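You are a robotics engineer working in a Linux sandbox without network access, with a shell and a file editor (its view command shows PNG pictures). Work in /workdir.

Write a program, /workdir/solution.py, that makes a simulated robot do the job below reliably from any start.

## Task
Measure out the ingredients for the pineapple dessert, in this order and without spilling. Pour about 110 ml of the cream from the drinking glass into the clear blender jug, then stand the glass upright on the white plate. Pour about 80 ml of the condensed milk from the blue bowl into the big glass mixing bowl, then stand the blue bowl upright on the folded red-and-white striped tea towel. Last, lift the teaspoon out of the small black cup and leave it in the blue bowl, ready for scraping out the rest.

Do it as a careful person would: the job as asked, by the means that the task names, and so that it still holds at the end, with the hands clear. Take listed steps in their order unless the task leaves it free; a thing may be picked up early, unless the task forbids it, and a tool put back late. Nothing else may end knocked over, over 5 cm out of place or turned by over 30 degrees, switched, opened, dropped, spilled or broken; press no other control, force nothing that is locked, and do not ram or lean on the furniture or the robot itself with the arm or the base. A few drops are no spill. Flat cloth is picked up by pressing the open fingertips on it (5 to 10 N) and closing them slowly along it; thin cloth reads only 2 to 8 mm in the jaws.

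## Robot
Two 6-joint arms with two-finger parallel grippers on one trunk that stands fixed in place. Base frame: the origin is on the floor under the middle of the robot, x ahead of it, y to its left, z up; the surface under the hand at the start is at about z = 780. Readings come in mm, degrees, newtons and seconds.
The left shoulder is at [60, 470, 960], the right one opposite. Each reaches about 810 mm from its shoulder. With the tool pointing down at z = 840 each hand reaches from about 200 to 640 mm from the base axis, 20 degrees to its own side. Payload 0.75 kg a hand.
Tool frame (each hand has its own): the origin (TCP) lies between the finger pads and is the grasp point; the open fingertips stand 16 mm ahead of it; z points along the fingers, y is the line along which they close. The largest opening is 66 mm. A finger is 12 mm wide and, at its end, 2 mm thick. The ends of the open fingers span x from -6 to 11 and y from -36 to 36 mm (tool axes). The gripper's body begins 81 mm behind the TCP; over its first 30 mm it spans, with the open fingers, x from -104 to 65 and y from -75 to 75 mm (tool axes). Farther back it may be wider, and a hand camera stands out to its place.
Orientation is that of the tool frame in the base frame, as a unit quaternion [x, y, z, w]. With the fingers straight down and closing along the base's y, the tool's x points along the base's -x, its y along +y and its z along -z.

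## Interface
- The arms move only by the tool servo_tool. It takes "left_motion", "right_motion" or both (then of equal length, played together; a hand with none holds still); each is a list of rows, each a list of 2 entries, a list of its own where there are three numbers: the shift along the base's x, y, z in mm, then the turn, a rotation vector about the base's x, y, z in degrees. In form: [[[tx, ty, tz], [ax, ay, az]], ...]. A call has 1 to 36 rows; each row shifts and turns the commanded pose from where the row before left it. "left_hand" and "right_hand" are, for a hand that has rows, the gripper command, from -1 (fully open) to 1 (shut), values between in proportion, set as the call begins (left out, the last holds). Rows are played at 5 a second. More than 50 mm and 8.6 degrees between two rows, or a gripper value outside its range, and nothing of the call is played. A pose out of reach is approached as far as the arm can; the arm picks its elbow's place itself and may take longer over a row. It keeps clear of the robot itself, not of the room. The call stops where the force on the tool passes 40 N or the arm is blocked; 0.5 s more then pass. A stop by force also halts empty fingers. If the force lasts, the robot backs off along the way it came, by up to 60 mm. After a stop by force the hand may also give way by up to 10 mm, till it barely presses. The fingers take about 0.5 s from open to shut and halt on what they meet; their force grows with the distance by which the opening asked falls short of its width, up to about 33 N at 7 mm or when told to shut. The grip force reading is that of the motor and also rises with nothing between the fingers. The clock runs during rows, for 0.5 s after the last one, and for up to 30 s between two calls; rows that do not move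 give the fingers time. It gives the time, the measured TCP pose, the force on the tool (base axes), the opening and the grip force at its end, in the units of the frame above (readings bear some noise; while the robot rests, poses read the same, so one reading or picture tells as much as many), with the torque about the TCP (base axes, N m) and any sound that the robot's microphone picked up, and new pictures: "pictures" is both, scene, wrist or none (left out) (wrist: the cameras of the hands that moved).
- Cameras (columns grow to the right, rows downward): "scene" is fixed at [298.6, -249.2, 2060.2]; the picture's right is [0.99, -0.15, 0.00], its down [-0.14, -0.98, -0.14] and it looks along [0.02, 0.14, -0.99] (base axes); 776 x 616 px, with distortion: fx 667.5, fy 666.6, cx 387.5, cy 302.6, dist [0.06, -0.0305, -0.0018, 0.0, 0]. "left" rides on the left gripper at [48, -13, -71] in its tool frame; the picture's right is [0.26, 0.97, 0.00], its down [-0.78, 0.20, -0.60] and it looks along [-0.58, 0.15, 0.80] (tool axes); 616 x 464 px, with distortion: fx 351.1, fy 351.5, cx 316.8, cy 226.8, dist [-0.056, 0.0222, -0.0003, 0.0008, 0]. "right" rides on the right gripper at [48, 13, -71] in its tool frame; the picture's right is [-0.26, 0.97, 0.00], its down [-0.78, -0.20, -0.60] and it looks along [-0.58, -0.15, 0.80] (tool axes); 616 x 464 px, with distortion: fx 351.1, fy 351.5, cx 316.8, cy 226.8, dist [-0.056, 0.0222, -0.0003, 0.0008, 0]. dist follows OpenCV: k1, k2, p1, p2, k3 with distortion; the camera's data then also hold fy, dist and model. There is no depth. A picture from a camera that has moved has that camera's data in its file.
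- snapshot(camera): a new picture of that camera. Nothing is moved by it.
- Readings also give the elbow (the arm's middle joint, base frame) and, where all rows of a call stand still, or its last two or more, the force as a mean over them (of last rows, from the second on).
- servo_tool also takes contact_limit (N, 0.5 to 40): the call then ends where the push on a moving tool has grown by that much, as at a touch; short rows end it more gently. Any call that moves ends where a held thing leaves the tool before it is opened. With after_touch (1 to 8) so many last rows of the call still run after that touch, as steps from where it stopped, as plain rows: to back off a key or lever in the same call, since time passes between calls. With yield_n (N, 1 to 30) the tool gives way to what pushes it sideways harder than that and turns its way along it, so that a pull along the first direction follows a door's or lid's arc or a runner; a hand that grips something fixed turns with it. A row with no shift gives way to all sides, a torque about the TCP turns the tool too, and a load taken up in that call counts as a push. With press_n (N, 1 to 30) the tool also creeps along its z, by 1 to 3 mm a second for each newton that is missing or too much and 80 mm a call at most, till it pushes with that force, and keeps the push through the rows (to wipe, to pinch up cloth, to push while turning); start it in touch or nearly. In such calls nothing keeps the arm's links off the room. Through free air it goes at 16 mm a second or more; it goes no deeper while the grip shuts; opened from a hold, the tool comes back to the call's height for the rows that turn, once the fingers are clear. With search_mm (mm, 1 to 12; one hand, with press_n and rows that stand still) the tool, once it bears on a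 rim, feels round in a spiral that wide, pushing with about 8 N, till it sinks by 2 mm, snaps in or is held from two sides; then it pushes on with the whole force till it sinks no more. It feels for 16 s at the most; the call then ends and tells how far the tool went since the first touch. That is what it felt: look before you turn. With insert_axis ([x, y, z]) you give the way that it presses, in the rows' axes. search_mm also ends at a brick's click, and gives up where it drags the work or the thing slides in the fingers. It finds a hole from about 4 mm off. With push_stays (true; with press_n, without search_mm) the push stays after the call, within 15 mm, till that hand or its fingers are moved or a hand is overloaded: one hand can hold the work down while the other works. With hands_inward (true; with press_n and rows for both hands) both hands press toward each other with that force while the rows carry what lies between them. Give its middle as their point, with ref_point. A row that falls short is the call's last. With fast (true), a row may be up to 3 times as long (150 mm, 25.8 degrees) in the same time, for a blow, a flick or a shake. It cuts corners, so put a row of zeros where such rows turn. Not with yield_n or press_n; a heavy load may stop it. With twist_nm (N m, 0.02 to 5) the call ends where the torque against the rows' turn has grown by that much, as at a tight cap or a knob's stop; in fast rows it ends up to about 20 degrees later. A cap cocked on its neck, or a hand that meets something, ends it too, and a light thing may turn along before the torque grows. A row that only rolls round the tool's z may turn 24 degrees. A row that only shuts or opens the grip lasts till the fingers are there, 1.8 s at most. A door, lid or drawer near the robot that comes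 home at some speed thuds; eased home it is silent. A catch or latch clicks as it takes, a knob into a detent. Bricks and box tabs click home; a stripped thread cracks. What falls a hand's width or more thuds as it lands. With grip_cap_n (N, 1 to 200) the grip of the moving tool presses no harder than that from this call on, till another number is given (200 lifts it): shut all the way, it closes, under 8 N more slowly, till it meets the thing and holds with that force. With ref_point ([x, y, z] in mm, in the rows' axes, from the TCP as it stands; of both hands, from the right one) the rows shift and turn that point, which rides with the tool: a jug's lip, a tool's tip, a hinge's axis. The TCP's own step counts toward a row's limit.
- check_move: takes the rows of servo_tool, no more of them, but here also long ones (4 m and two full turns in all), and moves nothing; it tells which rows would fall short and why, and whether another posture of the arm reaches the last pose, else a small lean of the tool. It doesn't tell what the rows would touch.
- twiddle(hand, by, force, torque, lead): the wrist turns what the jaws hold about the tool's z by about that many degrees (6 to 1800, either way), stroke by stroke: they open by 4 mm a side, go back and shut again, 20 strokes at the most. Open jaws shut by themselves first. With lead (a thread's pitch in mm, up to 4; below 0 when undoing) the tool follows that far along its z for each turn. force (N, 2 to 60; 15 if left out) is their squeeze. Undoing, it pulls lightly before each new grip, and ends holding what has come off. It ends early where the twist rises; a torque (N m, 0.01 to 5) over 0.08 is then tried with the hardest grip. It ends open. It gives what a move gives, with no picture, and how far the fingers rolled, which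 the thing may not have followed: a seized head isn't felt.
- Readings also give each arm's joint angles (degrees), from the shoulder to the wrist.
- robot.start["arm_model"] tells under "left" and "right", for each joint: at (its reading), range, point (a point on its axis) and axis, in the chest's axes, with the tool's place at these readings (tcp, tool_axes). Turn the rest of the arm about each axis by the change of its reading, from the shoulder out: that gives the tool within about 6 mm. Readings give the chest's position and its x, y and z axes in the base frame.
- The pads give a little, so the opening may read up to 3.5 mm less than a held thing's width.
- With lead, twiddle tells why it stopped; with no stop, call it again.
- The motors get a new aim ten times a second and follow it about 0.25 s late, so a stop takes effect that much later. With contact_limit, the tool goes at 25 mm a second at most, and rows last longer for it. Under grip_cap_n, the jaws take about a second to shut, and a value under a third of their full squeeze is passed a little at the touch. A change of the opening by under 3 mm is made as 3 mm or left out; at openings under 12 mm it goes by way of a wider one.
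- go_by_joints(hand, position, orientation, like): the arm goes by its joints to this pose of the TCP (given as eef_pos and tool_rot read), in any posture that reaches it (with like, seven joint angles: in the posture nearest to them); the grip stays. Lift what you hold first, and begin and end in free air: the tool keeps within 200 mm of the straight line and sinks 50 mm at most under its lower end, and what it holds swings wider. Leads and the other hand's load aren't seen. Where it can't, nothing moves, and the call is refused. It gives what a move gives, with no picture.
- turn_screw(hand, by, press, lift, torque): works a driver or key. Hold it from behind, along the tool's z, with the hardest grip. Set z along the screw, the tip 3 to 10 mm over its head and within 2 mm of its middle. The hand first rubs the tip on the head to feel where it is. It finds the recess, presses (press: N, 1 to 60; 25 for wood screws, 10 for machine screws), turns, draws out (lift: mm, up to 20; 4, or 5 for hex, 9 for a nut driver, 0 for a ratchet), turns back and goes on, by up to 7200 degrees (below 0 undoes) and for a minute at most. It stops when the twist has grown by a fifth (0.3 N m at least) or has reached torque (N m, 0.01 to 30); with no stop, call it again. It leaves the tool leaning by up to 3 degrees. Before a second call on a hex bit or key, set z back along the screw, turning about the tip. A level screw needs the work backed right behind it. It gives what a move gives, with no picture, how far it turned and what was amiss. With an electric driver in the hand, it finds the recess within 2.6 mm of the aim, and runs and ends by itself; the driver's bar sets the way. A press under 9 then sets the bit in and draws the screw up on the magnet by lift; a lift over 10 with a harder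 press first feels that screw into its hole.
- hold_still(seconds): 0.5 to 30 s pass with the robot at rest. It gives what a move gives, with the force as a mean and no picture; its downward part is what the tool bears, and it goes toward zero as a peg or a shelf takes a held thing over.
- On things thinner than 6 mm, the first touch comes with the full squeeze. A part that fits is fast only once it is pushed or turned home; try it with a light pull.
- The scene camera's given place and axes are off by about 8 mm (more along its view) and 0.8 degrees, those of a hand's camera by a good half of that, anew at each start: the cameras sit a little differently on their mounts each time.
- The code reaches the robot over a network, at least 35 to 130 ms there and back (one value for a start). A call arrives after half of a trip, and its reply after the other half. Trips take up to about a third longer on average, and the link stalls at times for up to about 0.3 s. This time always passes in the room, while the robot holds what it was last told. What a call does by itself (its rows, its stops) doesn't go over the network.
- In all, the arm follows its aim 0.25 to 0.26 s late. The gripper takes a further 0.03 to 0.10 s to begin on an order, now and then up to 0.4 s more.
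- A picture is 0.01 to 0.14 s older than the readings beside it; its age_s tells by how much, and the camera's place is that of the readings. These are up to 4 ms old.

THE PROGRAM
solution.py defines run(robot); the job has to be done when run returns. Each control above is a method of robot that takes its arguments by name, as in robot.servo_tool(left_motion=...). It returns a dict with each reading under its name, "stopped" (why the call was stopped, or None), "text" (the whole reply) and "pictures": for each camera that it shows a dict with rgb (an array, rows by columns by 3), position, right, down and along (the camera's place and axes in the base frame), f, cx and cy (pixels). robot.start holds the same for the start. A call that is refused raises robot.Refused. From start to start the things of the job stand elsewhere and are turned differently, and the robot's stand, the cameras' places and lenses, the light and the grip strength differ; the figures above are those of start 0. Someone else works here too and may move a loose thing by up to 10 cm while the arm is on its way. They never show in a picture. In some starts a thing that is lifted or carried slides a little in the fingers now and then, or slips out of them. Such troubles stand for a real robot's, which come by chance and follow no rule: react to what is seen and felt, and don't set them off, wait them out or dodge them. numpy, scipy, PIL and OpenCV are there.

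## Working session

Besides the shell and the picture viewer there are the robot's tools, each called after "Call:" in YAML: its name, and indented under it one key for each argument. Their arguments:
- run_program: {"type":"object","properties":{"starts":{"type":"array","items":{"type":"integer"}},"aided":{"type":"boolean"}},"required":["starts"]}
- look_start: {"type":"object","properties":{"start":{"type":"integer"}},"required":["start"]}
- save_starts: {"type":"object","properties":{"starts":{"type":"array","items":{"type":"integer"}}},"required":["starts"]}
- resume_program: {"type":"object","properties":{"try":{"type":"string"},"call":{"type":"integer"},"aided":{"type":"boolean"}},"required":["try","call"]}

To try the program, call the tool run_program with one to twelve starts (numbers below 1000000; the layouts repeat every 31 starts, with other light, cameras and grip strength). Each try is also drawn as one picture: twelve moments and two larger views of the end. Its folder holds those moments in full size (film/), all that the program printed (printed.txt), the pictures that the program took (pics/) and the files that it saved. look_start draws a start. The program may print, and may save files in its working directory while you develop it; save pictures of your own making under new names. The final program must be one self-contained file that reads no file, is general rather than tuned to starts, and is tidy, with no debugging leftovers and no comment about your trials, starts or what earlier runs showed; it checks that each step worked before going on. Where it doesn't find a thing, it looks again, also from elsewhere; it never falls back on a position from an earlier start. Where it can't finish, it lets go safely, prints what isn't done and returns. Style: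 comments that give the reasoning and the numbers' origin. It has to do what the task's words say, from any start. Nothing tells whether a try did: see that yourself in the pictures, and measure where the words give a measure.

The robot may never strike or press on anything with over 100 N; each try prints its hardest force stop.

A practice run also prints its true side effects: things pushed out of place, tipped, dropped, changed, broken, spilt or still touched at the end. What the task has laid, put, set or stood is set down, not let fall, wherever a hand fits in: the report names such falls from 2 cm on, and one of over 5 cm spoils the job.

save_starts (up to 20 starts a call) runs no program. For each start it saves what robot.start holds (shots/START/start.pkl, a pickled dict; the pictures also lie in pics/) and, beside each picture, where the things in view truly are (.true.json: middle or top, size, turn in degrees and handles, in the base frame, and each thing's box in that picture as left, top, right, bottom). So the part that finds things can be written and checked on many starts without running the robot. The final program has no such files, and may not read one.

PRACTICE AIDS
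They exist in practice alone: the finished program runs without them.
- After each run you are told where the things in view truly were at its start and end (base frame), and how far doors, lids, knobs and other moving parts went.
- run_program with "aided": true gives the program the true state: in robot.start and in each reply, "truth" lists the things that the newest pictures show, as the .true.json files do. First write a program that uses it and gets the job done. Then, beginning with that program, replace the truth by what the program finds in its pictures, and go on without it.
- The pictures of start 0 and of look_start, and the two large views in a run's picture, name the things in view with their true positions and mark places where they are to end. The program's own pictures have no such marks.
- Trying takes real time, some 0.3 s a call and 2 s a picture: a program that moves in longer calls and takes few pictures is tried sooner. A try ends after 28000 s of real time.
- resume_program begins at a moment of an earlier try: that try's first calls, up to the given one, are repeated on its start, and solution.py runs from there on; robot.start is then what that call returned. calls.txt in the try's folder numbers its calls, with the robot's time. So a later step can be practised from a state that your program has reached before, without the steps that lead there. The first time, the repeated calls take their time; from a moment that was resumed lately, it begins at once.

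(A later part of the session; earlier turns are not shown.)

```bash
cd /workdir; sed -n 860,1280p dev/final.py
```

```text
            if "out of reach" in reply["text"]:  # the rest of the rows has not been played
                self.aim = self.reading
                return

    def follow(self, poses, **options):
        """Take the fingers through these poses, aiming beyond them by the present sag."""
        shift, rotation = step_between(self.at, self.aim @ self.lean)
        # A lag beyond what the load can explain comes from a contact and must not wind up.
        shift, rotation = unit(shift) * min(norm(shift), 40), unit(rotation) * min(norm(rotation), 9)
        aims = [stepped(T, shift, rotation) @ inv(self.lean) for T in poses]
        self.play(line(self.aim, aims[0], 35) + aims[1:], **options)

    def trace(self, poses, **options):
        """Like follow, but without a jump at the outset: the distance from the first pose fades out on the way."""
        shift, rotation = step_between(poses[0], self.at)
        left = 1 - eased(len(poses) - 1)
        self.follow([stepped(T, shift * s, rotation * s) for T, s in zip(poses[1:], left)], **options)

    def reach(self, goal, pace, within, **options):
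        """Go straight to goal at pace mm a row, and correct until within so many mm and half as many degrees."""
        for _ in range(4):
            self.follow(line(self.at, goal, pace), still=1, **options)
            shift, rotation = step_between(self.at, goal)
            if norm(shift) < within and norm(rotation) < within / 2:
                break

    def view(self, T, target, distance):
        """The pose, turned like T, that shows target from this distance, just above the fingertips in the picture."""
        return pose(target - T[:3, :3] @ apply(self.mount, distance * SIGHT), T[:3, :3])

    def close_in(self, T, grip, sight, name):
        """Bring the open fingers round the thing at T in stages, looking again at each; returns its last pose.

        grip(back) is the tool's pose in the thing's frame, that far short of the grip.
        sight(T) gives the thing's pose from a new picture.
        """
        # Half open, the jaws have 12 mm to spare on each side once they are astride. A stage is repeated while the
        # miss is more than enough; one beyond the slack, which shrinks with each look, means that the thing has moved.
        for back, enough, slack in ((55, 18, 35), (30, 12, 12), (0, 3, 12)):
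            for share in (1, 0.8, 0.6):
                self.reach(T @ grip(back), 20, 5 if back > 30 else 2, opening=HALF_OPEN)
                T = sight(T)
                miss = norm(step_between(self.at, T @ grip(back))[0])
                if miss > share * slack:
                    raise Trouble(f"the {name} is no longer where it was")
                if miss < enough:
                    break
        return T

    def shut_on(self, name, outline):
        self.play([], opening=0, still=6)  # the fingers need 0.5 s and may begin 0.5 s late
        if self.width < 1.5:
            raise Trouble(f"the fingers missed the {name}")
        self.held = outline

    def lower_until_borne(self, depth):
        """Sink in steps of 2.5 mm, by depth at most, until something takes the weight; then ease off."""
        heights, pushes = [], []
        for _ in range(int(depth / 2.5)):
            self.play([raised(self.aim, -2.5)], still=1)
            heights.append(self.reading[2, 3])
            pushes.append(self.push)
            # Friction shows as a steady push, so only a rise counts. A contact adds 1 N a mm with the arm stretched
            # and 5 N a mm with it folded; a soft one shows first in that the hand sinks by less than half the steps.
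            stalled = len(heights) > 3 and heights[-4] - heights[-1] < 3.5
            if self.push > min(pushes[-6:]) + (4 if stalled else 10):
                self.play([raised(self.aim, 3)], still=1)
                return

    def release(self):
        """Open in two stages, so that a finger inside a vessel does not shove it."""
        self.held = None
        for opening in (20, HALF_OPEN):
            if self.width < opening - 3:
                self.play([], opening=opening, still=3)

    def wait(self, seconds):
        self.note(self.robot.hold_still(seconds=seconds))

    def look(self):
        """A picture from the hand's camera, placed in the tool frame, without the fingers."""
        camera = Camera(self.robot.snapshot(camera=self.side)["pictures"][self.side]).placed(self.mount)
        camera.hide(finger_outlines(camera, self.width))
        return camera

    def bulk(self, T):
        """Centres and radii of balls that cover arm, hand and load with the tool at T."""
        balls = hand_balls(self.width)
        elbow = elbow_at(self.side, joints(self.side, T))
        arm = np.vstack([np.linspace(apply(T, -WRIST * Z), elbow, 8), np.linspace(elbow, SHOULDERS[self.side], 8)])
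        load = np.empty((0, 3)) if self.held is None else apply(T, self.held)
        return np.vstack([apply(T, balls[:, :3]), arm, load]), np.r_[balls[:, 3], [45] * len(arm), [12] * len(load)]


# ---------------------------------------------------------------------------------------------------------------------
# The room
# ---------------------------------------------------------------------------------------------------------------------


class Room:
    """Where the things stand, and ways for the hands among them."""

    def __init__(self, robot):
        self.robot = robot
        self.hands = {side: Hand(robot, side) for side in SHOULDERS}
        self.places = {}  # the middle of each thing's top
        self.handle = 0.0  # heading of the jug's handle
        self.scene_error = np.zeros(3)

    def scene(self):
        """A picture from the fixed camera, without the arms, what they hold and 10 mm round them."""
        camera = Camera(self.robot.snapshot(camera="scene")["pictures"]["scene"]).seen_from(pose(self.scene_error))
        for hand in self.hands.values():
            balls = zip(*hand.bulk(hand.at))
            camera.hide([camera.project(centre + ring(radius + 10, a=AROUND[::8])) for centre, radius in balls])
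        return camera

    def correct(self, error):
        """The fixed camera's pose is off, by cm at the worktop; shift it and all it has shown to agree with a hand."""
        self.scene_error = self.scene_error + error
        self.places = {thing: place - error for thing, place in self.places.items()}

    def spot(self, camera, things, in_view=0.8):
        """Note where the picture shows these things, and return those that it does not show."""
        missing = []
        for thing in things:
            if thing in self.places:  # it can have been moved by 10 cm
                centre, reach = self.places[thing], 130
            else:  # all of the worktop that the arms reach
                centre, reach = np.array([460, -60, thing.top]), (340, 580)
            patterns = filter(None, (thing.pattern, thing.filled))
            place, score = max((match(camera, p, centre, reach, in_view) for p in patterns), key=lambda pair: pair[1])
            if score < 0.5:  # three votes in four have to be for it
                missing.append(thing)
                continue
            self.places[thing] = place
            if thing is JUG and in_view >= 0.8:
                self.handle = jug_handle(camera, place)
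        return missing

    def has_moved(self, thing):
        """Whether the fixed camera shows the thing farther from its place than a partial view can explain."""
        place = self.places[thing]
        self.spot(self.scene(), [thing], thing.in_view)
        return norm(self.places[thing] - place) > 15

    def views(self):
        """Pictures to search: the fixed camera's first, then with an arm elsewhere and through that arm's camera."""
        yield self.scene()
        if all(hand.held is None for hand in self.hands.values()):
            for bearing, hand in product((0, -35, 60), self.hands.values()):
                self.park(hand, bearing)
                cameras = self.scene(), hand.look().seen_from(inv(hand.at))
                self.park(hand)
                yield from cameras

    def survey(self, things):
        """Look until all these things are found."""
        for camera in self.views():
            things = self.spot(camera, things)
            if not things:
                return
        raise Unseen("cannot find the " + ", the ".join(thing.name for thing in things))

    def obstacles(self, *left_out):
        """Upright cylinders (x, y, radius, foot, top)."""
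        solids = [(0, 0, 5000, 0, TABLE), (-1820, 0, 2000, 0, 835)]  # the worktop; the robot's stand, up to x = 180
        for thing, place in self.places.items():
            if thing in left_out:
                continue
            solids += [(*place[:2], radius, foot, top + place[2] - thing.top) for radius, foot, top in thing.solids]
            if thing is JUG:
                for out, foot in ((108, 880), (85, 860), (-70, 950)):  # its handle in two pieces, and its spout
                    solids.append((*(place + out * heading(self.handle))[:2], 16, foot, JUG.top))
        return solids

    def travel(self, hand, goal):
        """Take an empty hand to goal: up, over with all joints turning evenly, and down, by the way with most room."""
        start, goal = hand.aim, goal @ inv(hand.lean)
        ways = []
        for rise, fall in product((0, 50, 100, 160), repeat=2):
            A, B = raised(start, rise), raised(goal, fall)
            if all(joint_room(hand.side, [T]) > 0 for T, height in ((A, rise), (B, fall)) if height):
                way = line(start, A, 35) + swing(hand.side, A, B) + line(B, goal, 35)
                # The first 30 mm are left out, as the hand may begin close to what it has just let go.
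                onward = [T for T in way if norm(step_between(start, T)[0]) > 30] + [goal]
                clear = clearance(hand.side, onward, self.obstacles(), WIDE)
                ways.append((min(clear, 60) - (rise + fall) / 20, clear, way))
        _, clear, way = max(ways, key=lambda option: option[0])
        if clear < 0:
            raise Trouble(f"no free way for the {hand.side} hand")
        hand.play(way, opening=WIDE, still=1)

    def carry(self, hand, goal, obstacles):
        """Take a loaded hand to goal in straight lines, which keep it level: up, over and down."""
        start = hand.at
        low, high = sorted((start, goal), key=lambda T: T[2, 3])

        def corners(aside, turned, extra):  # straight above the lower end may be out of reach
            over_low = stepped(low, aside, turned * step_between(low, high)[1])
            tops = [raised(T, high[2, 3] + extra - T[2, 3]) for T in (over_low, high)]
            return (tops if low is start else tops[::-1]) + [goal]

        def merit_of(option):  # a detour has to pay for itself in room
            ends = corners(*option)
            way = [T for A, B in zip([start] + ends, ends) for T in line(A, B, 45)]
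            return merit(hand.side, way[1:], obstacles, hand.width, hand.held) - norm(option[0]) / 30 - option[2] / 20

        asides = [np.zeros(3)] + [r * heading(a) for r in (40, 90) for a in range(0, 360, 45)]
        for corner in corners(*max(product(asides, (0, 0.5), (0, 40, 100)), key=merit_of)):
            if norm(np.r_[step_between(hand.at, corner)]) > 12:
                hand.reach(corner, 16, 12)  # 80 mm/s, eased in and out, hardly stirs a liquid

    def park(self, hand, bearing=35):
        """Fold the arm up, well above the jug's height and turned outward, off the things."""
        outward = 1 if hand.side == "left" else -1
        self.travel(hand, tool_at(hand.side, [bearing * outward, -15, 95, 0, 100, 0]))

    def withdraw(self, hand):
        """Let go and rise out of whatever the fingers are in, then park."""
        hand.release()
        hand.reach(raised(hand.at, 70), 10, 15)
        self.park(hand)


# ---------------------------------------------------------------------------------------------------------------------
# The steps of the job
# ---------------------------------------------------------------------------------------------------------------------


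class Portion:
    """Pours the measure out of a vessel and stands the vessel in its place.

    Both vessels are wider than the jaws open, so they are pinched by the wall and poured over the far side.
    """

    def __init__(self, room, vessel):
        self.room, self.vessel, self.thing = room, vessel, vessel.thing
        self.hand = room.hands[vessel.side]
        self.in_hand = inv(vessel.grip())  # the vessel's pose in the tool frame
        self.home = None  # where it was taken from
        self.level = None
        self.keep = None  # ml that are to stay in the vessel
        self.lead = vessel.lead
        self.tipped = False  # whether it has been poured from since the level was read
        self.fell = False  # whether it has slipped out of the fingers since then

    @property
    def short(self):
        """Millilitres still to be poured."""
        return self.vessel.volume(self.level) - self.keep

    @property
    def poured(self):
        """Whether what is missing is less than a further stage may be off: 2 degrees of the glass, 0.7 of the bowl."""
        return self.short < 0.075 * self.vessel.millilitres

    @property
    def brim_tilt(self):
        """The tilt at which the liquid reaches the lip."""
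        return self.vessel.tilt_keeping(self.vessel.volume(self.level))

    @property
    def levels(self):
        """Where to look for the level: a narrow range keeps other round edges from passing for it."""
        if not self.level:
            return 15, 50  # it holds more than the measure, and is not brimful
        sunk = 45 if self.tipped or self.fell else 4  # the whole measure is 30 mm in the glass
        return self.level - 4, min(self.level + sunk, self.vessel.depths[-1] - 3)

    @property
    def held_at(self):
        return self.hand.at @ self.in_hand

    def best_yaw(self, poses_at, purpose, *left_out):
        """The vessel's yaw that gives the hand most margin in the poses that poses_at(yaw) lists."""
        obstacles = self.room.obstacles(self.thing, *left_out)

        def merit_of(yaw):
            return merit(self.hand.side, poses_at(yaw), obstacles, HALF_OPEN)

        return best_of(self.vessel.yaws, merit_of, f"{purpose} the {self.thing.name}")

    # -- The standing vessel --

    def view_of(self, V, distance):
        """The tool's pose for a look into the vessel."""
        T = V @ self.vessel.grip()
        if not self.vessel.flare:  # only from straight above is all of a steep wall in view
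            T = turn_onto((T @ self.hand.mount)[:3, :3] @ SIGHT, -Z) @ T
        return self.hand.view(T, V[:3, 3], distance)

    def handling(self, V):
        """The poses that the hand takes at a standing vessel: gripping, about to grip, lifting and looking."""
        grip = self.vessel.grip
        return [V @ grip(), V @ grip(55), raised(V @ grip(), 150), self.view_of(V, self.vessel.look_from)]

    def facing(self):
        """The standing vessel's pose, spun so that its -x is the best side for the fingers."""
        place = self.room.places[self.thing]
        return upright(place, self.best_yaw(lambda yaw: self.handling(upright(place, yaw)), "grip"))

    def sight_standing(self, V, levels=None):
        """Look at the vessel expected at V; returns its pose and the sighting."""
        hand = self.hand
        seen = sight_vessel(self.vessel, hand.look(), inv(hand.at) @ V, hand.up, True, levels)
        if not seen.rim_seen:
            raise Unseen(f"cannot make out the {self.thing.name}")
        if seen.pool_seen:
            hand.level_by(seen.up)
        self.room.places[self.thing] = apply(hand.at, seen.V[:3, 3])
        return upright(self.room.places[self.thing], yaw_of(V)), seen

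    def inspect(self):
        """Find the vessel from well above; then read its level from close up until two readings agree."""
        known = [] if self.tipped or self.fell or not self.level else [self.level]
        for higher, aside in ((0, 0), (30, 25), (-15, -25)):  # from another place, glare and shadow fall elsewhere
            with suppress(Unseen):
                V = self.facing()
                self.room.travel(self.hand, self.view_of(pose(aside * Y) @ V, 290 + higher))
                V, _ = self.sight_standing(V)
                readings = [np.inf]
                for _ in range(4):
                    self.hand.reach(self.view_of(V, self.vessel.look_from + higher), 30, 6)
                    V, seen = self.sight_standing(V, self.levels)
                    if seen.pool_seen:
                        readings.append(seen.level)
                        if abs(readings[-1] - readings[-2]) < 0.6:
                            self.level, self.tipped = np.mean(readings[-2:] + 2 * known), False
                            return
                if known:  # cream hardly shows against the white plate, and none has left since the last reading
                    return
            self.room.park(self.hand)
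            self.room.spot(self.room.scene(), [self.thing])
        raise Trouble(f"cannot read the level in the {self.thing.name}")

    def locate(self):
        """Inspect the vessel, and learn from it how far the fixed camera is off."""
        room, thing = self.room, self.thing
        for _ in range(4):
            place = room.places[thing]
            self.inspect()
            error, room.places[thing] = (place - room.places[thing]) * [1, 1, 0], place
            if norm(error) < 15:
                room.correct(error)
                return
            # A large difference may also mean that the vessel has been moved: it counts only if it has not.
            room.park(self.hand)
            room.survey([thing])
            if norm(room.places[thing] - place) < 6:
                room.correct(error)
        raise Trouble(f"the cameras disagree about the {thing.name}")

    def pick(self):
        hand, vessel, V = self.hand, self.vessel, self.facing()
        self.room.travel(hand, self.view_of(V, vessel.look_from))
        V = hand.close_in(V, vessel.grip, lambda V: self.sight_standing(V)[0], self.thing.name)
        self.home, self.in_hand = V[:3, 3], inv(vessel.grip())
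        hand.shut_on(self.thing.name, apply(self.in_hand, vessel.outline()))
        # The vessel settles in the fingers as they take its weight: see how, and right it.
        self.bring(raised(V, 35), 8, 12)
        self.check_hold()
        self.bring(raised(V, 40), 8, 8)

    # -- The held vessel --

    def bring(self, V, pace, within):
        self.hand.reach(V @ inv(self.in_hand), pace, within)

    def carry(self, V):
        self.room.carry(self.hand, V @ inv(self.in_hand), self.room.obstacles(self.thing))

    def check_hold(self):
        """See how the vessel hangs in the fingers now; returns the level."""
        vessel, hand, sightings = self.vessel, self.hand, []
        V, obstacles = upright(self.held_at[:3, 3], yaw_of(self.held_at)), self.room.obstacles(self.thing)
        for shift, seconds in ((None, 5), (-35 * X, 5), (35 * Y, 12), (-35 * Y, 20)):
            if shift is not None:  # look again, against another background if there is room
                aside = raised(V @ pose(shift), 10)
                free = merit(hand.side, [aside @ inv(self.in_hand)], obstacles, hand.width, hand.held) > 8
                self.bring(aside if free else V, 4, 8)
            hand.wait(seconds)  # for the liquid to calm down and run off the wall
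            seen = sight_vessel(vessel, hand.look(), self.in_hand, hand.up, False, self.levels)
            if seen.rim_seen and seen.pool_seen:
                sightings.append(seen)
            # An edge behind the glass can only make the pool look too wide, and so too high: after pouring from the
            # glass, take the lower of two readings.
            if len(sightings) == (2 if self.tipped and vessel.clear else 1):
                break
        if not sightings:
            raise Unseen(f"cannot see how the {self.thing.name} hangs")
        seen = max(sightings, key=lambda seen: seen.level)
        self.in_hand = squared(seen.V)
        hand.held = apply(self.in_hand, vessel.outline())
        return seen.level

    def check_overlap(self):
        """A vessel that has slid is put down and gripped afresh; the fingertips stand 16 mm ahead of the TCP."""
        if -apply(inv(self.in_hand), 16 * Z)[2] < self.vessel.least_overlap:
            raise Trouble(f"the {self.thing.name} has slid too far out of the fingers")

    def uncovering(self, target):
        """The nearest pose of the held vessel that leaves the fixed camera a free view of target."""
        hand, obstacles = self.hand, self.room.obstacles(self.thing)
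        V, place = upright(self.held_at[:3, 3], yaw_of(self.held_at)), self.room.places[target]
        eye = np.array(self.room.robot.start["pictures"]["scene"]["position"])

        def merit_of(shift):
            T = pose(shift) @ V @ inv(self.in_hand)
            centres, radii = hand.bulk(T)
            scale = (eye[2] - place[2]) / (eye[2] - centres[:, 2])  # casts each ball down to the target's height
            free = (norm(eye + (centres - eye) * scale[:, None] - place, axis=1) - radii * scale).min() - target.radius
            return min(merit(hand.side, [T], obstacles, hand.width, hand.held), 30, free + 10) - norm(shift) / 30

        shifts = [r * heading(a) + h * Z for r in range(90, 291, 50) for a in range(0, 360, 30) for h in (0, 70)]
        return pose(best_of(shifts, merit_of, f"uncover the {target.name}")) @ V

    def hover(self, target, plan):
        """Carry the vessel to the pose that plan() gives, and see that target is still below; returns the pose."""
        room = self.room
        # The glass is left out: it is either in the hand or on the plate, where its pattern does not show.
```

```bash
cd /workdir; sed -n 1280,1650p dev/final.py; cat dev/t38.py; cat dev/t39.py
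```

```text
        # The glass is left out: it is either in the hand or on the plate, where its pattern does not show.
        room.spot(room.scene(), [thing for thing in room.places if thing not in (self.thing, GLASS)])
        for _ in range(4):
            place, goal = room.places[target], plan()
            self.carry(goal)
            hidden = room.spot(room.scene(), [target], target.in_view)
            if hidden:
                self.carry(self.uncovering(target))
                room.survey([target])
            if norm(room.places[target] - place) < 10:
                self.carry(goal)
                return goal
        raise Trouble(f"the {target.name} does not stay in place")

    # -- Pouring --

    def pouring_pose(self, yaw, tilt):
        """The lip 5 mm short of the receiver's middle, and the vessel's lowest point 32 mm over its rim.

        That leaves 1 cm if the hand is 2 cm lower than it reads.
        """
        vessel = self.vessel
        V = turn(Z, yaw + vessel.lip) @ turn(Y, tilt) @ pose(-vessel.rim * X) @ turn(Z, -vessel.lip)
        lowest = apply(V, vessel.outline())[:, 2].min()
        return pose(self.room.places[vessel.receiver] - 5 * heading(yaw + vessel.lip) + (32 - lowest) * Z) @ V

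    def plan_pouring(self):
        """The upright pose over the receiver from which the whole tilt has most margin."""
        tilts = np.linspace(0, self.vessel.tilt_keeping(self.keep) - self.lead, 6)
        yaw = self.best_yaw(lambda yaw: [self.pouring_pose(yaw, tilt) @ inv(self.in_hand) for tilt in tilts], "tilt")
        return self.pouring_pose(yaw, 0)

    def rocked(self):
        """The tilted vessel's pose in the tool frame.

        Flat pads bear on the glass's tight curve along little more than a line. Its weight rocks it back about that
        line, by up to 10 degrees or 40 ml, and the rim shows how far.
        """
        vessel = self.vessel
        if vessel.hinge is None:
            return self.in_hand
        poses = np.array([turn(vessel.hinge, degrees) @ self.in_hand for degrees in np.arange(-16, 6, 0.25)])
        votes = rim_votes(vessel, self.hand.look(), poses, AROUND)
        score = ndimage.gaussian_filter1d(np.nanmean(votes, 1), 4)  # evens out its flat top
        return poses[score.argmax()] if score.max() > 0.3 else self.in_hand  # in doubt, too little is poured

    def tip(self, yaw, tilt):
        """Tilt about the lip, let the liquid run off and right the vessel; returns the tilt read."""
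        vessel, hand = self.vessel, self.hand

        def sweep(start, end, pace, lift=0):  # pace in degrees a row
            shares = np.r_[0, eased(int(abs(end - start) / pace * np.pi / 2) + 1)]
            way = [raised(self.pouring_pose(yaw, start + (end - start) * s), lift * s) for s in shares]
            hand.trace([V @ inv(self.in_hand) for V in way], still=1)

        # Briskly while nothing can run yet, then at 5 degrees a second, and the last 2 degrees by feedback.
        dry = min(self.brim_tilt, tilt) - 8
        self.bring(self.pouring_pose(yaw, 0), 8, 4)
        sweep(0, dry, 3)
        self.bring(self.pouring_pose(yaw, dry), 6, 4)
        sweep(dry, tilt - 2, 1)
        for _ in range(4):
            in_hand = self.rocked()
            V = hand.at @ in_hand
            rest = tilt - angle(V[:3, 2], Z)
            if rest < 0.15:
                break
            lip, axis = pose(apply(V, vessel.rim * heading(vessel.lip))), unit(np.cross(Z, V[:3, 2]))
            shares = eased(max(3, int(rest * np.pi / 2)))
            hand.follow([lip @ turn(axis, rest * s) @ inv(lip) @ hand.at for s in shares], still=2)
        hand.wait(vessel.run_off)
        reached = angle((hand.at @ in_hand)[:3, 2], Z)
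        sweep(tilt, 0, 3, lift=15)  # the joints' friction makes the hand lag low as it rises
        self.bring(self.pouring_pose(yaw, 0), 8, 4)
        return reached

    def pour(self):
        """Pour in stages, since too much cannot be taken back; each stage calibrates the tilt of the next."""
        vessel, final = self.vessel, self.vessel.tilt_keeping(self.keep)
        self.check_overlap()
        self.hover(vessel.receiver, self.plan_pouring)
        self.check_hold()
        # A degree is about 4 ml of cream or 9 ml of milk. The first stage stays back by the 3.5 degrees that the tilt
        # may be misread, and a later one by a quarter of the way that is left, or by what it may still be off.
        for doubt in (3.5, 1.2, 0.3, 0, 0, 0):
            if self.poured:
                break
            self.check_overlap()
            if self.room.has_moved(vessel.receiver):
                self.hover(vessel.receiver, self.plan_pouring)
            before, yaw = self.short, yaw_of(self.plan_pouring())  # it may have swivelled in the fingers
            reserve = np.clip((final - self.brim_tilt) / 4, doubt, 3.5)
            self.tipped = True
            reached = self.tip(yaw, final - reserve - self.lead)
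            self.hand.wait(24)  # the film on the wall looks like the pool until it has run down
            self.level, self.tipped = self.check_hold(), False
            if before - self.short > 3:  # a lag may be a slide's and not come again: make up 2 degrees at a time
                self.lead = max(self.brim_tilt - reached, self.lead - 2)
            else:  # nothing to speak of has run, so the level tells nothing: go farther by what 8 ml take
                self.lead -= vessel.tilt_keeping(self.keep - 8) - final
            self.lead = np.clip(self.lead, -10, 10)  # more than arm and lip can explain would be a misreading

    # -- Setting down --

    def plan_standing(self, place):
        """The vessel's pose 60 mm over where it is to stand with its rim at place."""

        def poses_at(yaw):
            V = upright(place, yaw)
            return [raised(V, height) @ inv(self.in_hand) for height in (0, 60)] + self.handling(V)

        return raised(upright(place, self.best_yaw(poses_at, "set down", self.vessel.stand)), 60)

    def set_down(self, above):
        """From the pose `above` down until the vessel stands; then let go and rise along the wall."""
        hand, grip = self.hand, self.vessel.grip
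        with suppress(Unseen):  # the last sighting will do, as the surface is found by touch
            self.check_hold()
        self.bring(raised(above, -40), 8, 3)  # 20 mm short, for the readings' error
        hand.lower_until_borne(55)
        self.room.places[self.thing] = self.held_at[:3, 3]
        hand.release()
        hand.reach(hand.at @ inv(grip()) @ grip(60), 10, 12)

    def stand(self):
        vessel = self.vessel

        def plan():
            return self.plan_standing(np.r_[self.room.places[vessel.stand][:2], vessel.stand_z + vessel.height])

        self.set_down(self.hover(vessel.stand, plan))

    def on_stand(self):
        """Whether the vessel is within 35 mm of its stand's middle, which keeps all of its foot on the flat part."""
        room, stand = self.room, self.vessel.stand
        room.park(self.hand)
        camera = room.scene()
        camera.hide([camera.project(room.places[self.thing] + self.vessel.outline())])
        room.spot(camera, [stand], 0.3)
        return norm((room.places[self.thing] - room.places[stand])[:2]) < 35

    # -- The whole step --

    def take_stock(self):
        """Read the level of the standing vessel; the first reading sets how much is to stay in it."""
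        vessel = self.vessel
        if self.keep is None:
            self.room.survey([self.thing, vessel.receiver, vessel.stand])
            self.locate()
            self.keep = vessel.volume(self.level) - vessel.millilitres
        else:
            short, splashed = self.short, self.fell and not self.tipped
            self.inspect()
            if splashed:  # what has left the vessel in a fall is not in the receiver
                self.keep -= max(short - self.short, 0)
        self.fell = False

    def recover(self):
        """After any trouble: put the vessel back if it is still held, and clear the hand."""
        if self.hand.held is not None:
            above = self.plan_standing(self.home)
            self.carry(above)
            self.set_down(above)
        self.room.withdraw(self.hand)
        self.room.spot(self.room.scene(), [self.thing])

    def run(self):
        """Every attempt begins with a look at the standing vessel, which also checks the attempt before it."""
        vessel, troubled = self.vessel, False
        for _ in range(ATTEMPTS):
            try:
                if troubled:
                    self.recover()
                troubled = False
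                self.take_stock()
                if self.short < vessel.millilitres / 8 and self.on_stand():  # "about" is taken as within an eighth
                    print(f"Poured {vessel.millilitres - self.short:.0f} ml from the {self.thing.name}.")
                    return
                self.pick()
                if not self.poured:
                    self.pour()
                self.stand()
            except Trouble as trouble:
                print(f"Trying again: {trouble}.")
                troubled = True
                if isinstance(trouble, Dropped):  # it has landed somewhere below; the cameras tell where
                    self.fell, self.room.places[self.thing] = True, np.r_[self.held_at[:2, 3], self.thing.top]
        raise Trouble(f"too many attempts with the {self.thing.name}")


class Teaspoon:
    """Lifts the teaspoon out of the cup and leaves it in the blue bowl, with the hand that placed the bowl."""

    def __init__(self, room, bowl):
        self.room, self.bowl, self.hand = room, bowl, bowl.hand

    def obstacles(self):
        """As the room's, but the cup without the room kept for the spoon."""
        return self.room.obstacles(CUP) + [(*self.room.places[CUP][:2], *CUP.solids[0])]

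    def find(self, left_at):
        """The spoon's pose: leaning in the cup or, if it has left the fingers over left_at, lying near there."""
        self.room.survey([CUP])
        self.room.spot(self.room.scene(), [PAN, MIXING_BOWL, JUG])
        # In the cup it leans at 40 degrees, with its belly 16 mm beyond the middle and 51 mm below the rim.
        cup = self.room.places[CUP]
        leaning = [spoon_pose(cup - 16 * heading(b) - 51 * Z, b, 40) for b in range(0, 360, 4)]
        for camera in self.room.views():
            score, S = find_spoon(camera, leaning, 12, 2)
            if score < 0.6 and left_at is not None:
                lying = [spoon_pose(left_at - 70 * heading(b), b, -4) for b in range(0, 360, 6)]
                score, S = find_spoon(camera, lying, 200, 3)
            if score >= 0.6:  # four votes in five
                return S
        raise Unseen("cannot find the teaspoon")

    def sight(self, S, reach=20):
        """The pose of the spoon expected at S, from the hand's camera."""
        camera = self.hand.look().seen_from(inv(self.hand.at))
        score, S = find_spoon(camera, [swung(S, b) for b in range(-12, 13, 4)], reach, 1.5)
        if score < 0.55:
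            raise Unseen("cannot make out the teaspoon")
        return fit_spoon(camera, S)

    def pick(self, S):
        """Pinch the handle by its edges and draw the spoon out; returns its pose in the tool frame."""
        hand, lying = self.hand, S[2, 3] < TABLE + 30
        if lying:  # from above; the fingers stop short and then feel for the worktop
            angles = product(range(60, 121, 15), (0, 180))
            grips = [pose(30 * Z) @ turn(Y, -pitch) @ turn(Z, flip) @ pose(-22 * Z) for pitch, flip in angles]
        else:  # steeper than the handle to clear the mixing bowl, and rolled about it where reach is short
            angles = product(range(20, 41, 5), range(-20, 21, 10))
            grips = [pose((-2, 0, 17)) @ turn(Z, roll) @ turn(Y, -pitch) for pitch, roll in angles]
        out = 80 * Z - 30 * S[:3, 2] * [1, 1, 0]  # up and a little back, so that the head leaves the cup's far wall

        def view(G):  # as steep as the grip: seen more nearly end-on, the handle looks like a piece of the cup's rim
            return hand.view(S @ G, apply(S, 20 * Z), 170)

        def merit_of(G):  # other things being equal, the grip that is squarest to the handle
            poses = [view(G), S @ G @ pose(-55 * Z), S @ G, pose(out) @ S @ G]
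            return merit(hand.side, poses, self.obstacles(), HALF_OPEN) - 20 * abs(G[0, 1]) - 10 * abs(G[0, 2])

        G = best_of(grips, merit_of, "grip the teaspoon")
        self.room.travel(hand, view(G))
        S = hand.close_in(self.sight(S, 60), lambda back: G @ pose(-back * Z), self.sight, "teaspoon")
        if lying:
            hand.lower_until_borne(25)
        in_hand = inv(hand.at) @ S
        hand.shut_on("teaspoon", apply(in_hand, SPOON))
        hand.reach(pose(out) @ hand.at, 10, 10)
        return in_hand

    def sight_bowl(self):
        """Note where the bowl stands now, and return the picture in the bowl's frame."""
        hand, camera = self.hand, self.hand.look()
        seen = sight_vessel(MILK, camera, inv(hand.at) @ pose(self.room.places[BOWL]), hand.up, True)
        if not seen.rim_seen:
            raise Unseen("cannot make out the blue bowl")
        self.room.places[BOWL] = apply(hand.at, seen.V[:3, 3])
        return camera.seen_from(seen.V)

    def lay(self, in_hand):
        """Lay the head on the bowl's floor and the handle on its rim."""
        hand, room = self.hand, self.room

        def laid(bearing, slope):
            # The belly 3 mm over the floor and 13 mm beyond its middle; at 28 degrees the handle just clears the rim.
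            return spoon_pose(room.places[BOWL] - 13 * heading(bearing) - 51 * Z, bearing, slope) @ inv(in_hand)

        def merit_of(option):  # the flatter the spoon, the less it drops; no joint should go a long way round
            T = laid(*option)
            margin = merit(hand.side, [raised(T, 75), T, T @ pose(-50 * Z)], room.obstacles(BOWL, TOWEL), 50)
            turning = np.abs(joints(hand.side, T) - joints(hand.side, hand.at)).max()
            return margin - (option[1] - 28) - max(turning - 90, 0) / 2

        option = None
        for _ in range(3):  # until the hand's camera finds the bowl below
            place = room.places[BOWL]
            if option is None or merit_of(option) < 10:
                option = best_of(product(range(0, 360, 10), (28, 32, 36)), merit_of, "lay down the teaspoon")
            room.carry(hand, raised(laid(*option), 75), self.obstacles())  # the head 24 mm over the rim
            self.sight_bowl()
            if norm(room.places[BOWL] - place) < 25:
                break
        for height in (40, 12):
            hand.reach(raised(laid(*option), height), 10, 4)
            with suppress(Unseen):  # close up, only a part of the rim is in the picture
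                self.sight_bowl()
        hand.reach(laid(*option), 6, 4)
        hand.release()
        hand.play([], opening=50, still=2)  # room for the handle to roll as it settles
        hand.reach(raised(hand.at @ pose(-50 * Z), 25), 10, 15)

    def in_bowl(self):
        self.room.travel(self.hand, self.bowl.view_of(self.bowl.facing(), MILK.look_from))
        return crosses_rim(self.sight_bowl())

    def recover(self):
        """After any trouble: get clear, with the spoon if it is still held."""
        if self.hand.held is None:
            self.room.withdraw(self.hand)
        else:
            self.hand.reach(raised(self.hand.at, 40), 10, 15)
            self.room.spot(self.room.scene(), [BOWL], BOWL.in_view)

    def run(self):
        """Once the spoon has left the fingers, every attempt begins with a look whether it lies in the bowl."""
        hand, left_at, troubled = self.hand, None, False
        for _ in range(ATTEMPTS):
            try:
                if troubled:
                    self.recover()
                troubled = False
                if hand.held is None:
                    done = left_at is not None and self.in_bowl()
                    self.room.park(hand)
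                    if done:
                        return
                    in_hand = self.pick(self.find(left_at))
                self.lay(in_hand)
                left_at = np.r_[hand.at[:2, 3], TABLE]
            except Trouble as trouble:
                print(f"Trying again: {trouble}.")
                troubled = True
                if isinstance(trouble, Dropped):
                    left_at = np.r_[hand.at[:2, 3], TABLE]
        raise Trouble("too many attempts with the teaspoon")


def let_go(room, step):
    """Put back what is held or, failing that, set it on whatever is below; then clear the hand."""
    hand = step.hand
    with suppress(Trouble):
        step.recover()
    if hand.held is not None:
        with suppress(Trouble):
            for height in (20, -20):  # the joints' friction has to be turned round before a touch can be felt
                hand.reach(raised(hand.at, height), 6, 10)
            hand.lower_until_borne(350)  # from over the jug down to the worktop
        with suppress(Trouble):
            room.withdraw(hand)


def run(robot):
    room = Room(robot)
    milk = Portion(room, MILK)
    steps = [
        (Portion(room, CREAM), "pouring the cream into the jug and standing the glass on the plate"),
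        (milk, "pouring the condensed milk into the mixing bowl and standing the blue bowl on the towel"),
        (Teaspoon(room, milk), "leaving the teaspoon in the blue bowl"),
    ]
    try:
        for hand in room.hands.values():
            room.park(hand)
        room.survey([GLASS, JUG, PLATE, BOWL, MIXING_BOWL, TOWEL, CUP])
        room.spot(room.scene(), [PAN])
        while steps:
            steps[0][0].run()
            steps.pop(0)
        print("Done.")
    except (Trouble, robot.Refused) as trouble:
        print(f"Stopped: {trouble}.")
        with suppress(robot.Refused):
            let_go(room, steps[0][0])
        for _, description in steps:
            print(f"Not done: {description}.")
from util import *
D=pickle.load(open('tilted.pkl','rb'))
H=np.array([.6,0,.8]); A=np.arange(-16,6,.25); R={}
for k,i,cam,ih,at,t in D:
    poses=np.array([turn(H,x)@ih for x in A]); v1=rim_votes(CREAM,cam,poses,AROUND)
    def edge(a,b,f):
        l=[shades_at(cam,poses,ring(r))[LIGHT] for r in (a,b)]; return np.clip((l[0]-l[1])/f,-1,1)
    def fixed(v): return np.nansum(v,1)/np.isfinite(v).sum(1).max()
    S=[np.nanmean(v1,1),fixed(v1),fixed(edge(36.3,38,.2)),fixed(edge(36.6,38,.15)),fixed(np.abs(edge(36.6,38,.2))),(fixed(v1)+fixed(edge(36.5,38,.2)))/2]
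    row=[];res=[]
    for sc in S:
        sc=ndimage.gaussian_filter1d(sc,4); b=sc.argmax(); far=np.abs(A-A[b])>4
        row.append('%6.1f(%2.0f/%2.0f)'%(A[b],100*sc[b],100*sc[far].max()))
        if t: res.append(angle((at@poses[b])[:3,2],Z)-t)
    if t: R.setdefault(k,[]).append(res)
    print(k,'%3d'%i,*row)
for k,r in R.items(): print(k,np.mean(r,0),np.std(r,0).round(2).tolist())
from util import *
# how the bowl's sighted place changes between the bowl's handling and the spoon's laying
for k in sys.argv[1:]:
  for d in sorted(glob.glob(f'/workdir/runs/{k}*')):
    try: S=shots(d.split('/')[-1])
    except Exception as e: print(e); continue
    last=None; row=[]
    for s in S:
        for n,a in s.notes:
            if n=='standing' and s.side=='left' and isinstance(a[0],dict):
                p=apply(s.T,a[0]['V'][:3,3])
                if 'lay' in s.where: row.append(str(p-last))
                elif not row: last=p
            if n=='best' and 'lay' in str(a[0]): row.append('%.0f %s'%(a[1],a[2]))
    print(d[-11:],last,*row)
```

```bash
cd /workdir; ls runs | tail -20; grep -n -E "best|spoon|Trying|Stopped|Not done" runs/026_start70/printed.txt | tail -50; cat dev/t35.py; cat dev/src/z_dbg.py; cat dev/util.py
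```

```text
024_start66
024_start67
024_start68
024_start70
024_start72
024_start73
024_start76
024_start77
024_start81
024_start82
024_start83
025_start70
025_start72
025_start81
025_start82
026_start70
026_start76
026_start81
026_start82
026_start83
77:#119 best grip the blue bowl 26.96 -45
82:#130 best grip the blue bowl 26.74 -45
86:#138 best grip the blue bowl 26.73 -45
98:#158 best tilt the blue bowl 48.00 -45
104:#165 best tilt the blue bowl 48.00 -45
110:#178 best tilt the blue bowl 48.00 -45
116:#191 best tilt the blue bowl 48.00 -45
127:#205 best set down the blue bowl 26.29 -65
129:#209 best uncover the tea towel 24.78 [-140.    0.   70.]
132:#237 best grip the blue bowl 27.52 -65
144:#251 spoon 0.79 [569.1 108.4 881. ] [-13.6  41.7  36.8]
145:#251 best grip the teaspoon 17.56 
146:#254 spoon 0.96 [582.6 130.9 881. ] [-13.6  41.7  36.8]
147:#256 spoon 0.97 [577.4 126.1 881.6] [-19.   39.6  36.8]
148:#258 spoon 0.99 [574.6 122.5 871.7] [-16.4  40.7  36.8]
149:#263 spoon 0.84 [571.7 119.1 867.7] [-16.2  40.8  36.8]
150:#266 spoon 0.96 [571.9 119.1 869.4] [-13.3  41.8  36.8]
151:#269 spoon 0.97 [570.7 119.3 873.1] [-15.8  40.9  36.8]
152:#271 best lay down the teaspoon 36.59 [50 36]
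154:#274 best lay down the teaspoon 12.45 [200 32]
180:#303 best grip the blue bowl 19.54 -60
187:#311 spoon 0.05 [680.   13.8 881. ] [ 42.2 -12.1  36.8]
188:#311 spoon 0.95 [338.9  -0.1 782.6] [42.5 38.2 -4. ]
189:Trying again: no free way to grip the teaspoon.
190:#313 best grip the blue bowl 36.45 -65
197:#321 spoon 0.06 [518.4  16.2 881. ] [-43.5  -6.1  36.8]
198:#321 spoon 0.94 [338.9  -0.1 782.6] [42.5 38.2 -4. ]
199:Trying again: no free way to grip the teaspoon.
200:#323 best grip the blue bowl 36.75 -65
207:#331 spoon 0.06 [618.4 -37.8 881. ] [ 10.6 -42.6  36.8]
208:#331 spoon 0.92 [338.9  -0.1 782.6] [42.5 38.2 -4. ]
209:Trying again: no free way to grip the teaspoon.
210:#333 best grip the blue bowl 37.12 -65
217:#341 spoon 0.04 [642.7 -15.3 881. ] [ 33.6 -28.2  36.8]
218:#341 spoon 0.93 [338.9  -0.1 782.6] [42.5 38.2 -4. ]
219:Trying again: no free way to grip the teaspoon.
220:#343 best grip the blue bowl 36.96 -65
227:#351 spoon 0.04 [649.5  -6.  881. ] [ 38.8 -20.6  36.8]
228:#351 spoon 0.93 [338.9  -0.1 782.6] [42.5 38.2 -4. ]
229:Trying again: no free way to grip the teaspoon.
230:#353 best grip the blue bowl 36.85 -65
237:#361 spoon 0.05 [631.4 -33.1 881. ] [ 21.9 -38.   36.8]
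238:#361 spoon 0.93 [369.  147.4 782.6] [-17.7  54.4  -4. ]
239:Trying again: no free way to grip the teaspoon.
240:#363 best grip the blue bowl 37.02 -65
247:#371 spoon 0.05 [675.4  37.9 881. ] [42.9  9.1 36.8]
248:#371 spoon 0.91 [369.  147.4 782.6] [-17.7  54.4  -4. ]
249:Trying again: no free way to grip the teaspoon.
250:Stopped: too many attempts with the teaspoon.
251:Not done: leaving the teaspoon in the blue bowl.
from util import *
k,a,b=sys.argv[1],int(sys.argv[2]),int(sys.argv[3])
LOG,NOTES=pickle.load(open(rundir(k)+'/log.pkl','rb')); N={}
for n in NOTES: N.setdefault(n[0],[]).append(n[1:])
side=sys.argv[4]
for i in range(a,b+1):
    e=LOG[i-1]; r=e['reply']; kw=e['kw']
    m=kw.get(side+'_motion')
    s='%d %s %s'%(i,e['call'],e['where'][:50])
    if m: s+=' n=%d sum %s rot %s hand %s'%(len(m),np.sum([x[0] for x in m],0),np.sum([x[1] for x in m],0),kw.get(side+'_hand'))
    if 'time_s' in r: s+=' t=%.1f p %s F %s w %.1f g %.0f'%(r['time_s'],np.array(r[side+'_eef_pos']),np.array(r[side+'_ft_force']),r[side+'_width'],r[side+'_gripper_force'])
    print(s,r.get('stopped') or '',[l for l in r.get('text','').split('\n') if 'sound' in l or 'heard' in l])
    for n,x in N.get(i,[]):
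        if n=='held': print('     held ov %.1f'%x[2],x[0]['V'][:3,3],x[0]['V'][:3,2]*DEG,'lev %.1f'%x[0]['level'])


# ---------------- development hooks ----------------
import pickle as _pickle, traceback as _tb, sys as _sys
np.set_printoptions(precision=1, suppress=True, linewidth=220)
_LOG = []; _NOTES = []
def _fmt(a):
    if isinstance(a, (float, np.floating)): return '%.2f' % a
    if isinstance(a, Sighting): return 'p %s ax %s lev %.2f up %s share %.2f %.2f' % (a.V[:3, 3], a.V[:3, 2] * DEG, a.level, a.up * DEG, a.rim_share, a.pool_share)
    if isinstance(a, (list, tuple)): return '[' + ' '.join(map(_fmt, a)) + ']'
    return str(a)
def log(*a):
    print('#%d' % len(_LOG), *map(_fmt, a)); _NOTES.append((len(_LOG), a[0], [x.__dict__ if isinstance(x, Sighting) else x for x in a[1:]]))
class _Proxy:
    def __init__(s, robot): s._r = robot; s.start = robot.start; s.Refused = robot.Refused; s._keep('start', {}, robot.start)
    def _keep(s, name, kw, r):
        f = _sys._getframe(2); where = []
        while f and f.f_code.co_name not in ('run', '<module>'): where.append(f.f_code.co_name); f = f.f_back
        e = {k: v for k, v in r.items() if k != 'pictures'}
        e['pictures'] = {c: dict(p, rgb=cv2.imencode('.png', p['rgb'])[1]) for c, p in (r.get('pictures') or {}).items()}
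        _LOG.append(dict(call=name, kw=kw, reply=e, where='<'.join(where)))
        if r.get('stopped'): print('#%d STOPPED' % len(_LOG), r['stopped'])
        for l in r.get('text', '').split('\n'):
            if 'sound' in l or 'reach' in l: print('#%d' % len(_LOG), l[:200])
    def __getattr__(s, name):
        def call(**kw):
            r = getattr(s._r, name)(**kw); s._keep(name, kw, r); return r
        return call
_run = run
def run(robot):
    try: _run(_Proxy(robot))
    except Exception: _tb.print_exc(file=_sys.stdout)
    _pickle.dump((_LOG, _NOTES), open('log.pkl', 'wb'))
import glob,pickle,json,sys,time
exec(open('/workdir/dev/final.py').read())
np.set_printoptions(precision=1,suppress=True,linewidth=220)
def log(*a): pass
def rundir(k): return sorted(glob.glob(f'/workdir/runs/{k}*' if '_' not in k else f'/workdir/runs/{k}'))[0]
def unpic(p): return dict(p,rgb=cv2.imdecode(p['rgb'],1))
class Shot: pass
def shots(k):
    LOG,NOTES=pickle.load(open(rundir(k)+'/log.pkl','rb')); st=LOG[0]['reply']
    M={s:fit_mount(s,Camera(unpic(st['pictures'][s])),st[s+'_width']) for s in('left','right')}; out=[]; last=st
    for i,e in enumerate(LOG):
        r=e['reply']
        if 'time_s' in r: last=r
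        for c,p in r['pictures'].items():
            s=Shot(); s.i=i+1; s.side=c; s.where=e['where']; s.pic=p; s.t=last['time_s']; s.last=last; s.truth={t['name']:t for t in r.get('truth',[])}
            s.notes=[n[1:] for n in NOTES if n[0]==i+1]
            if c!='scene':
                s.T=pose(last[c+'_eef_pos'],Rotation.from_quat(last[c+'_tool_rot']).as_matrix()); s.width=last[c+'_width']; s.M=M[c]
            out.append(s)
    return out
def camof(s,hide=True):
    c=Camera(unpic(s.pic))
    if s.side=='scene': return c
    c=c.placed(s.M)
    if hide: c.hide(finger_outlines(c,s.width))
    return c
def draw(cam,curves=(),sc=1,text=''):
    im=cv2.resize(np.nan_to_num(cam.rgb,nan=60).astype(np.uint8),None,fx=sc,fy=sc,interpolation=cv2.INTER_CUBIC)
    cols=[(255,0,0),(0,255,0),(255,0,255),(255,255,0),(0,0,255)]
    for i,c in enumerate(curves):
        uv=cam.project(c) if c.shape[-1]==3 else c
        for u,v in uv:
            if np.isfinite(u) and abs(u)<5000 and abs(v)<5000: cv2.circle(im,(int(round((u+.5)*sc-.5)),int(round((v+.5)*sc-.5))),1,cols[i%5],-1)
    cv2.putText(im,text,(5,im.shape[0]-10),0,.7,(255,255,0),2)
    return im
def sheet(f,ims,n,sc=1):
    h,w=ims[0].shape[:2]
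    ims=[cv2.resize(i,(int(w*sc),int(h*sc)),interpolation=cv2.INTER_AREA if sc<1 else cv2.INTER_CUBIC) for i in ims]
    while len(ims)%n: ims.append(ims[0]*0)
    cv2.imwrite(f,np.vstack([np.hstack(ims[i:i+n]) for i in range(0,len(ims),n)])[...,::-1],[cv2.IMWRITE_JPEG_QUALITY,92])
def overlay(s,v,d,hide=False,sc=1):
    c=camof(s,hide).seen_from(d['V']); u=d['up']@d['V'][:3,:3]
    return draw(c,[ring(v.rim,0,AROUND[::2])]+([v.shore(d['level'],-u[:2]/u[2],AROUND[::2])] if d['level'] else []),sc,'#%d %.1f'%(s.i,d['level']))
```

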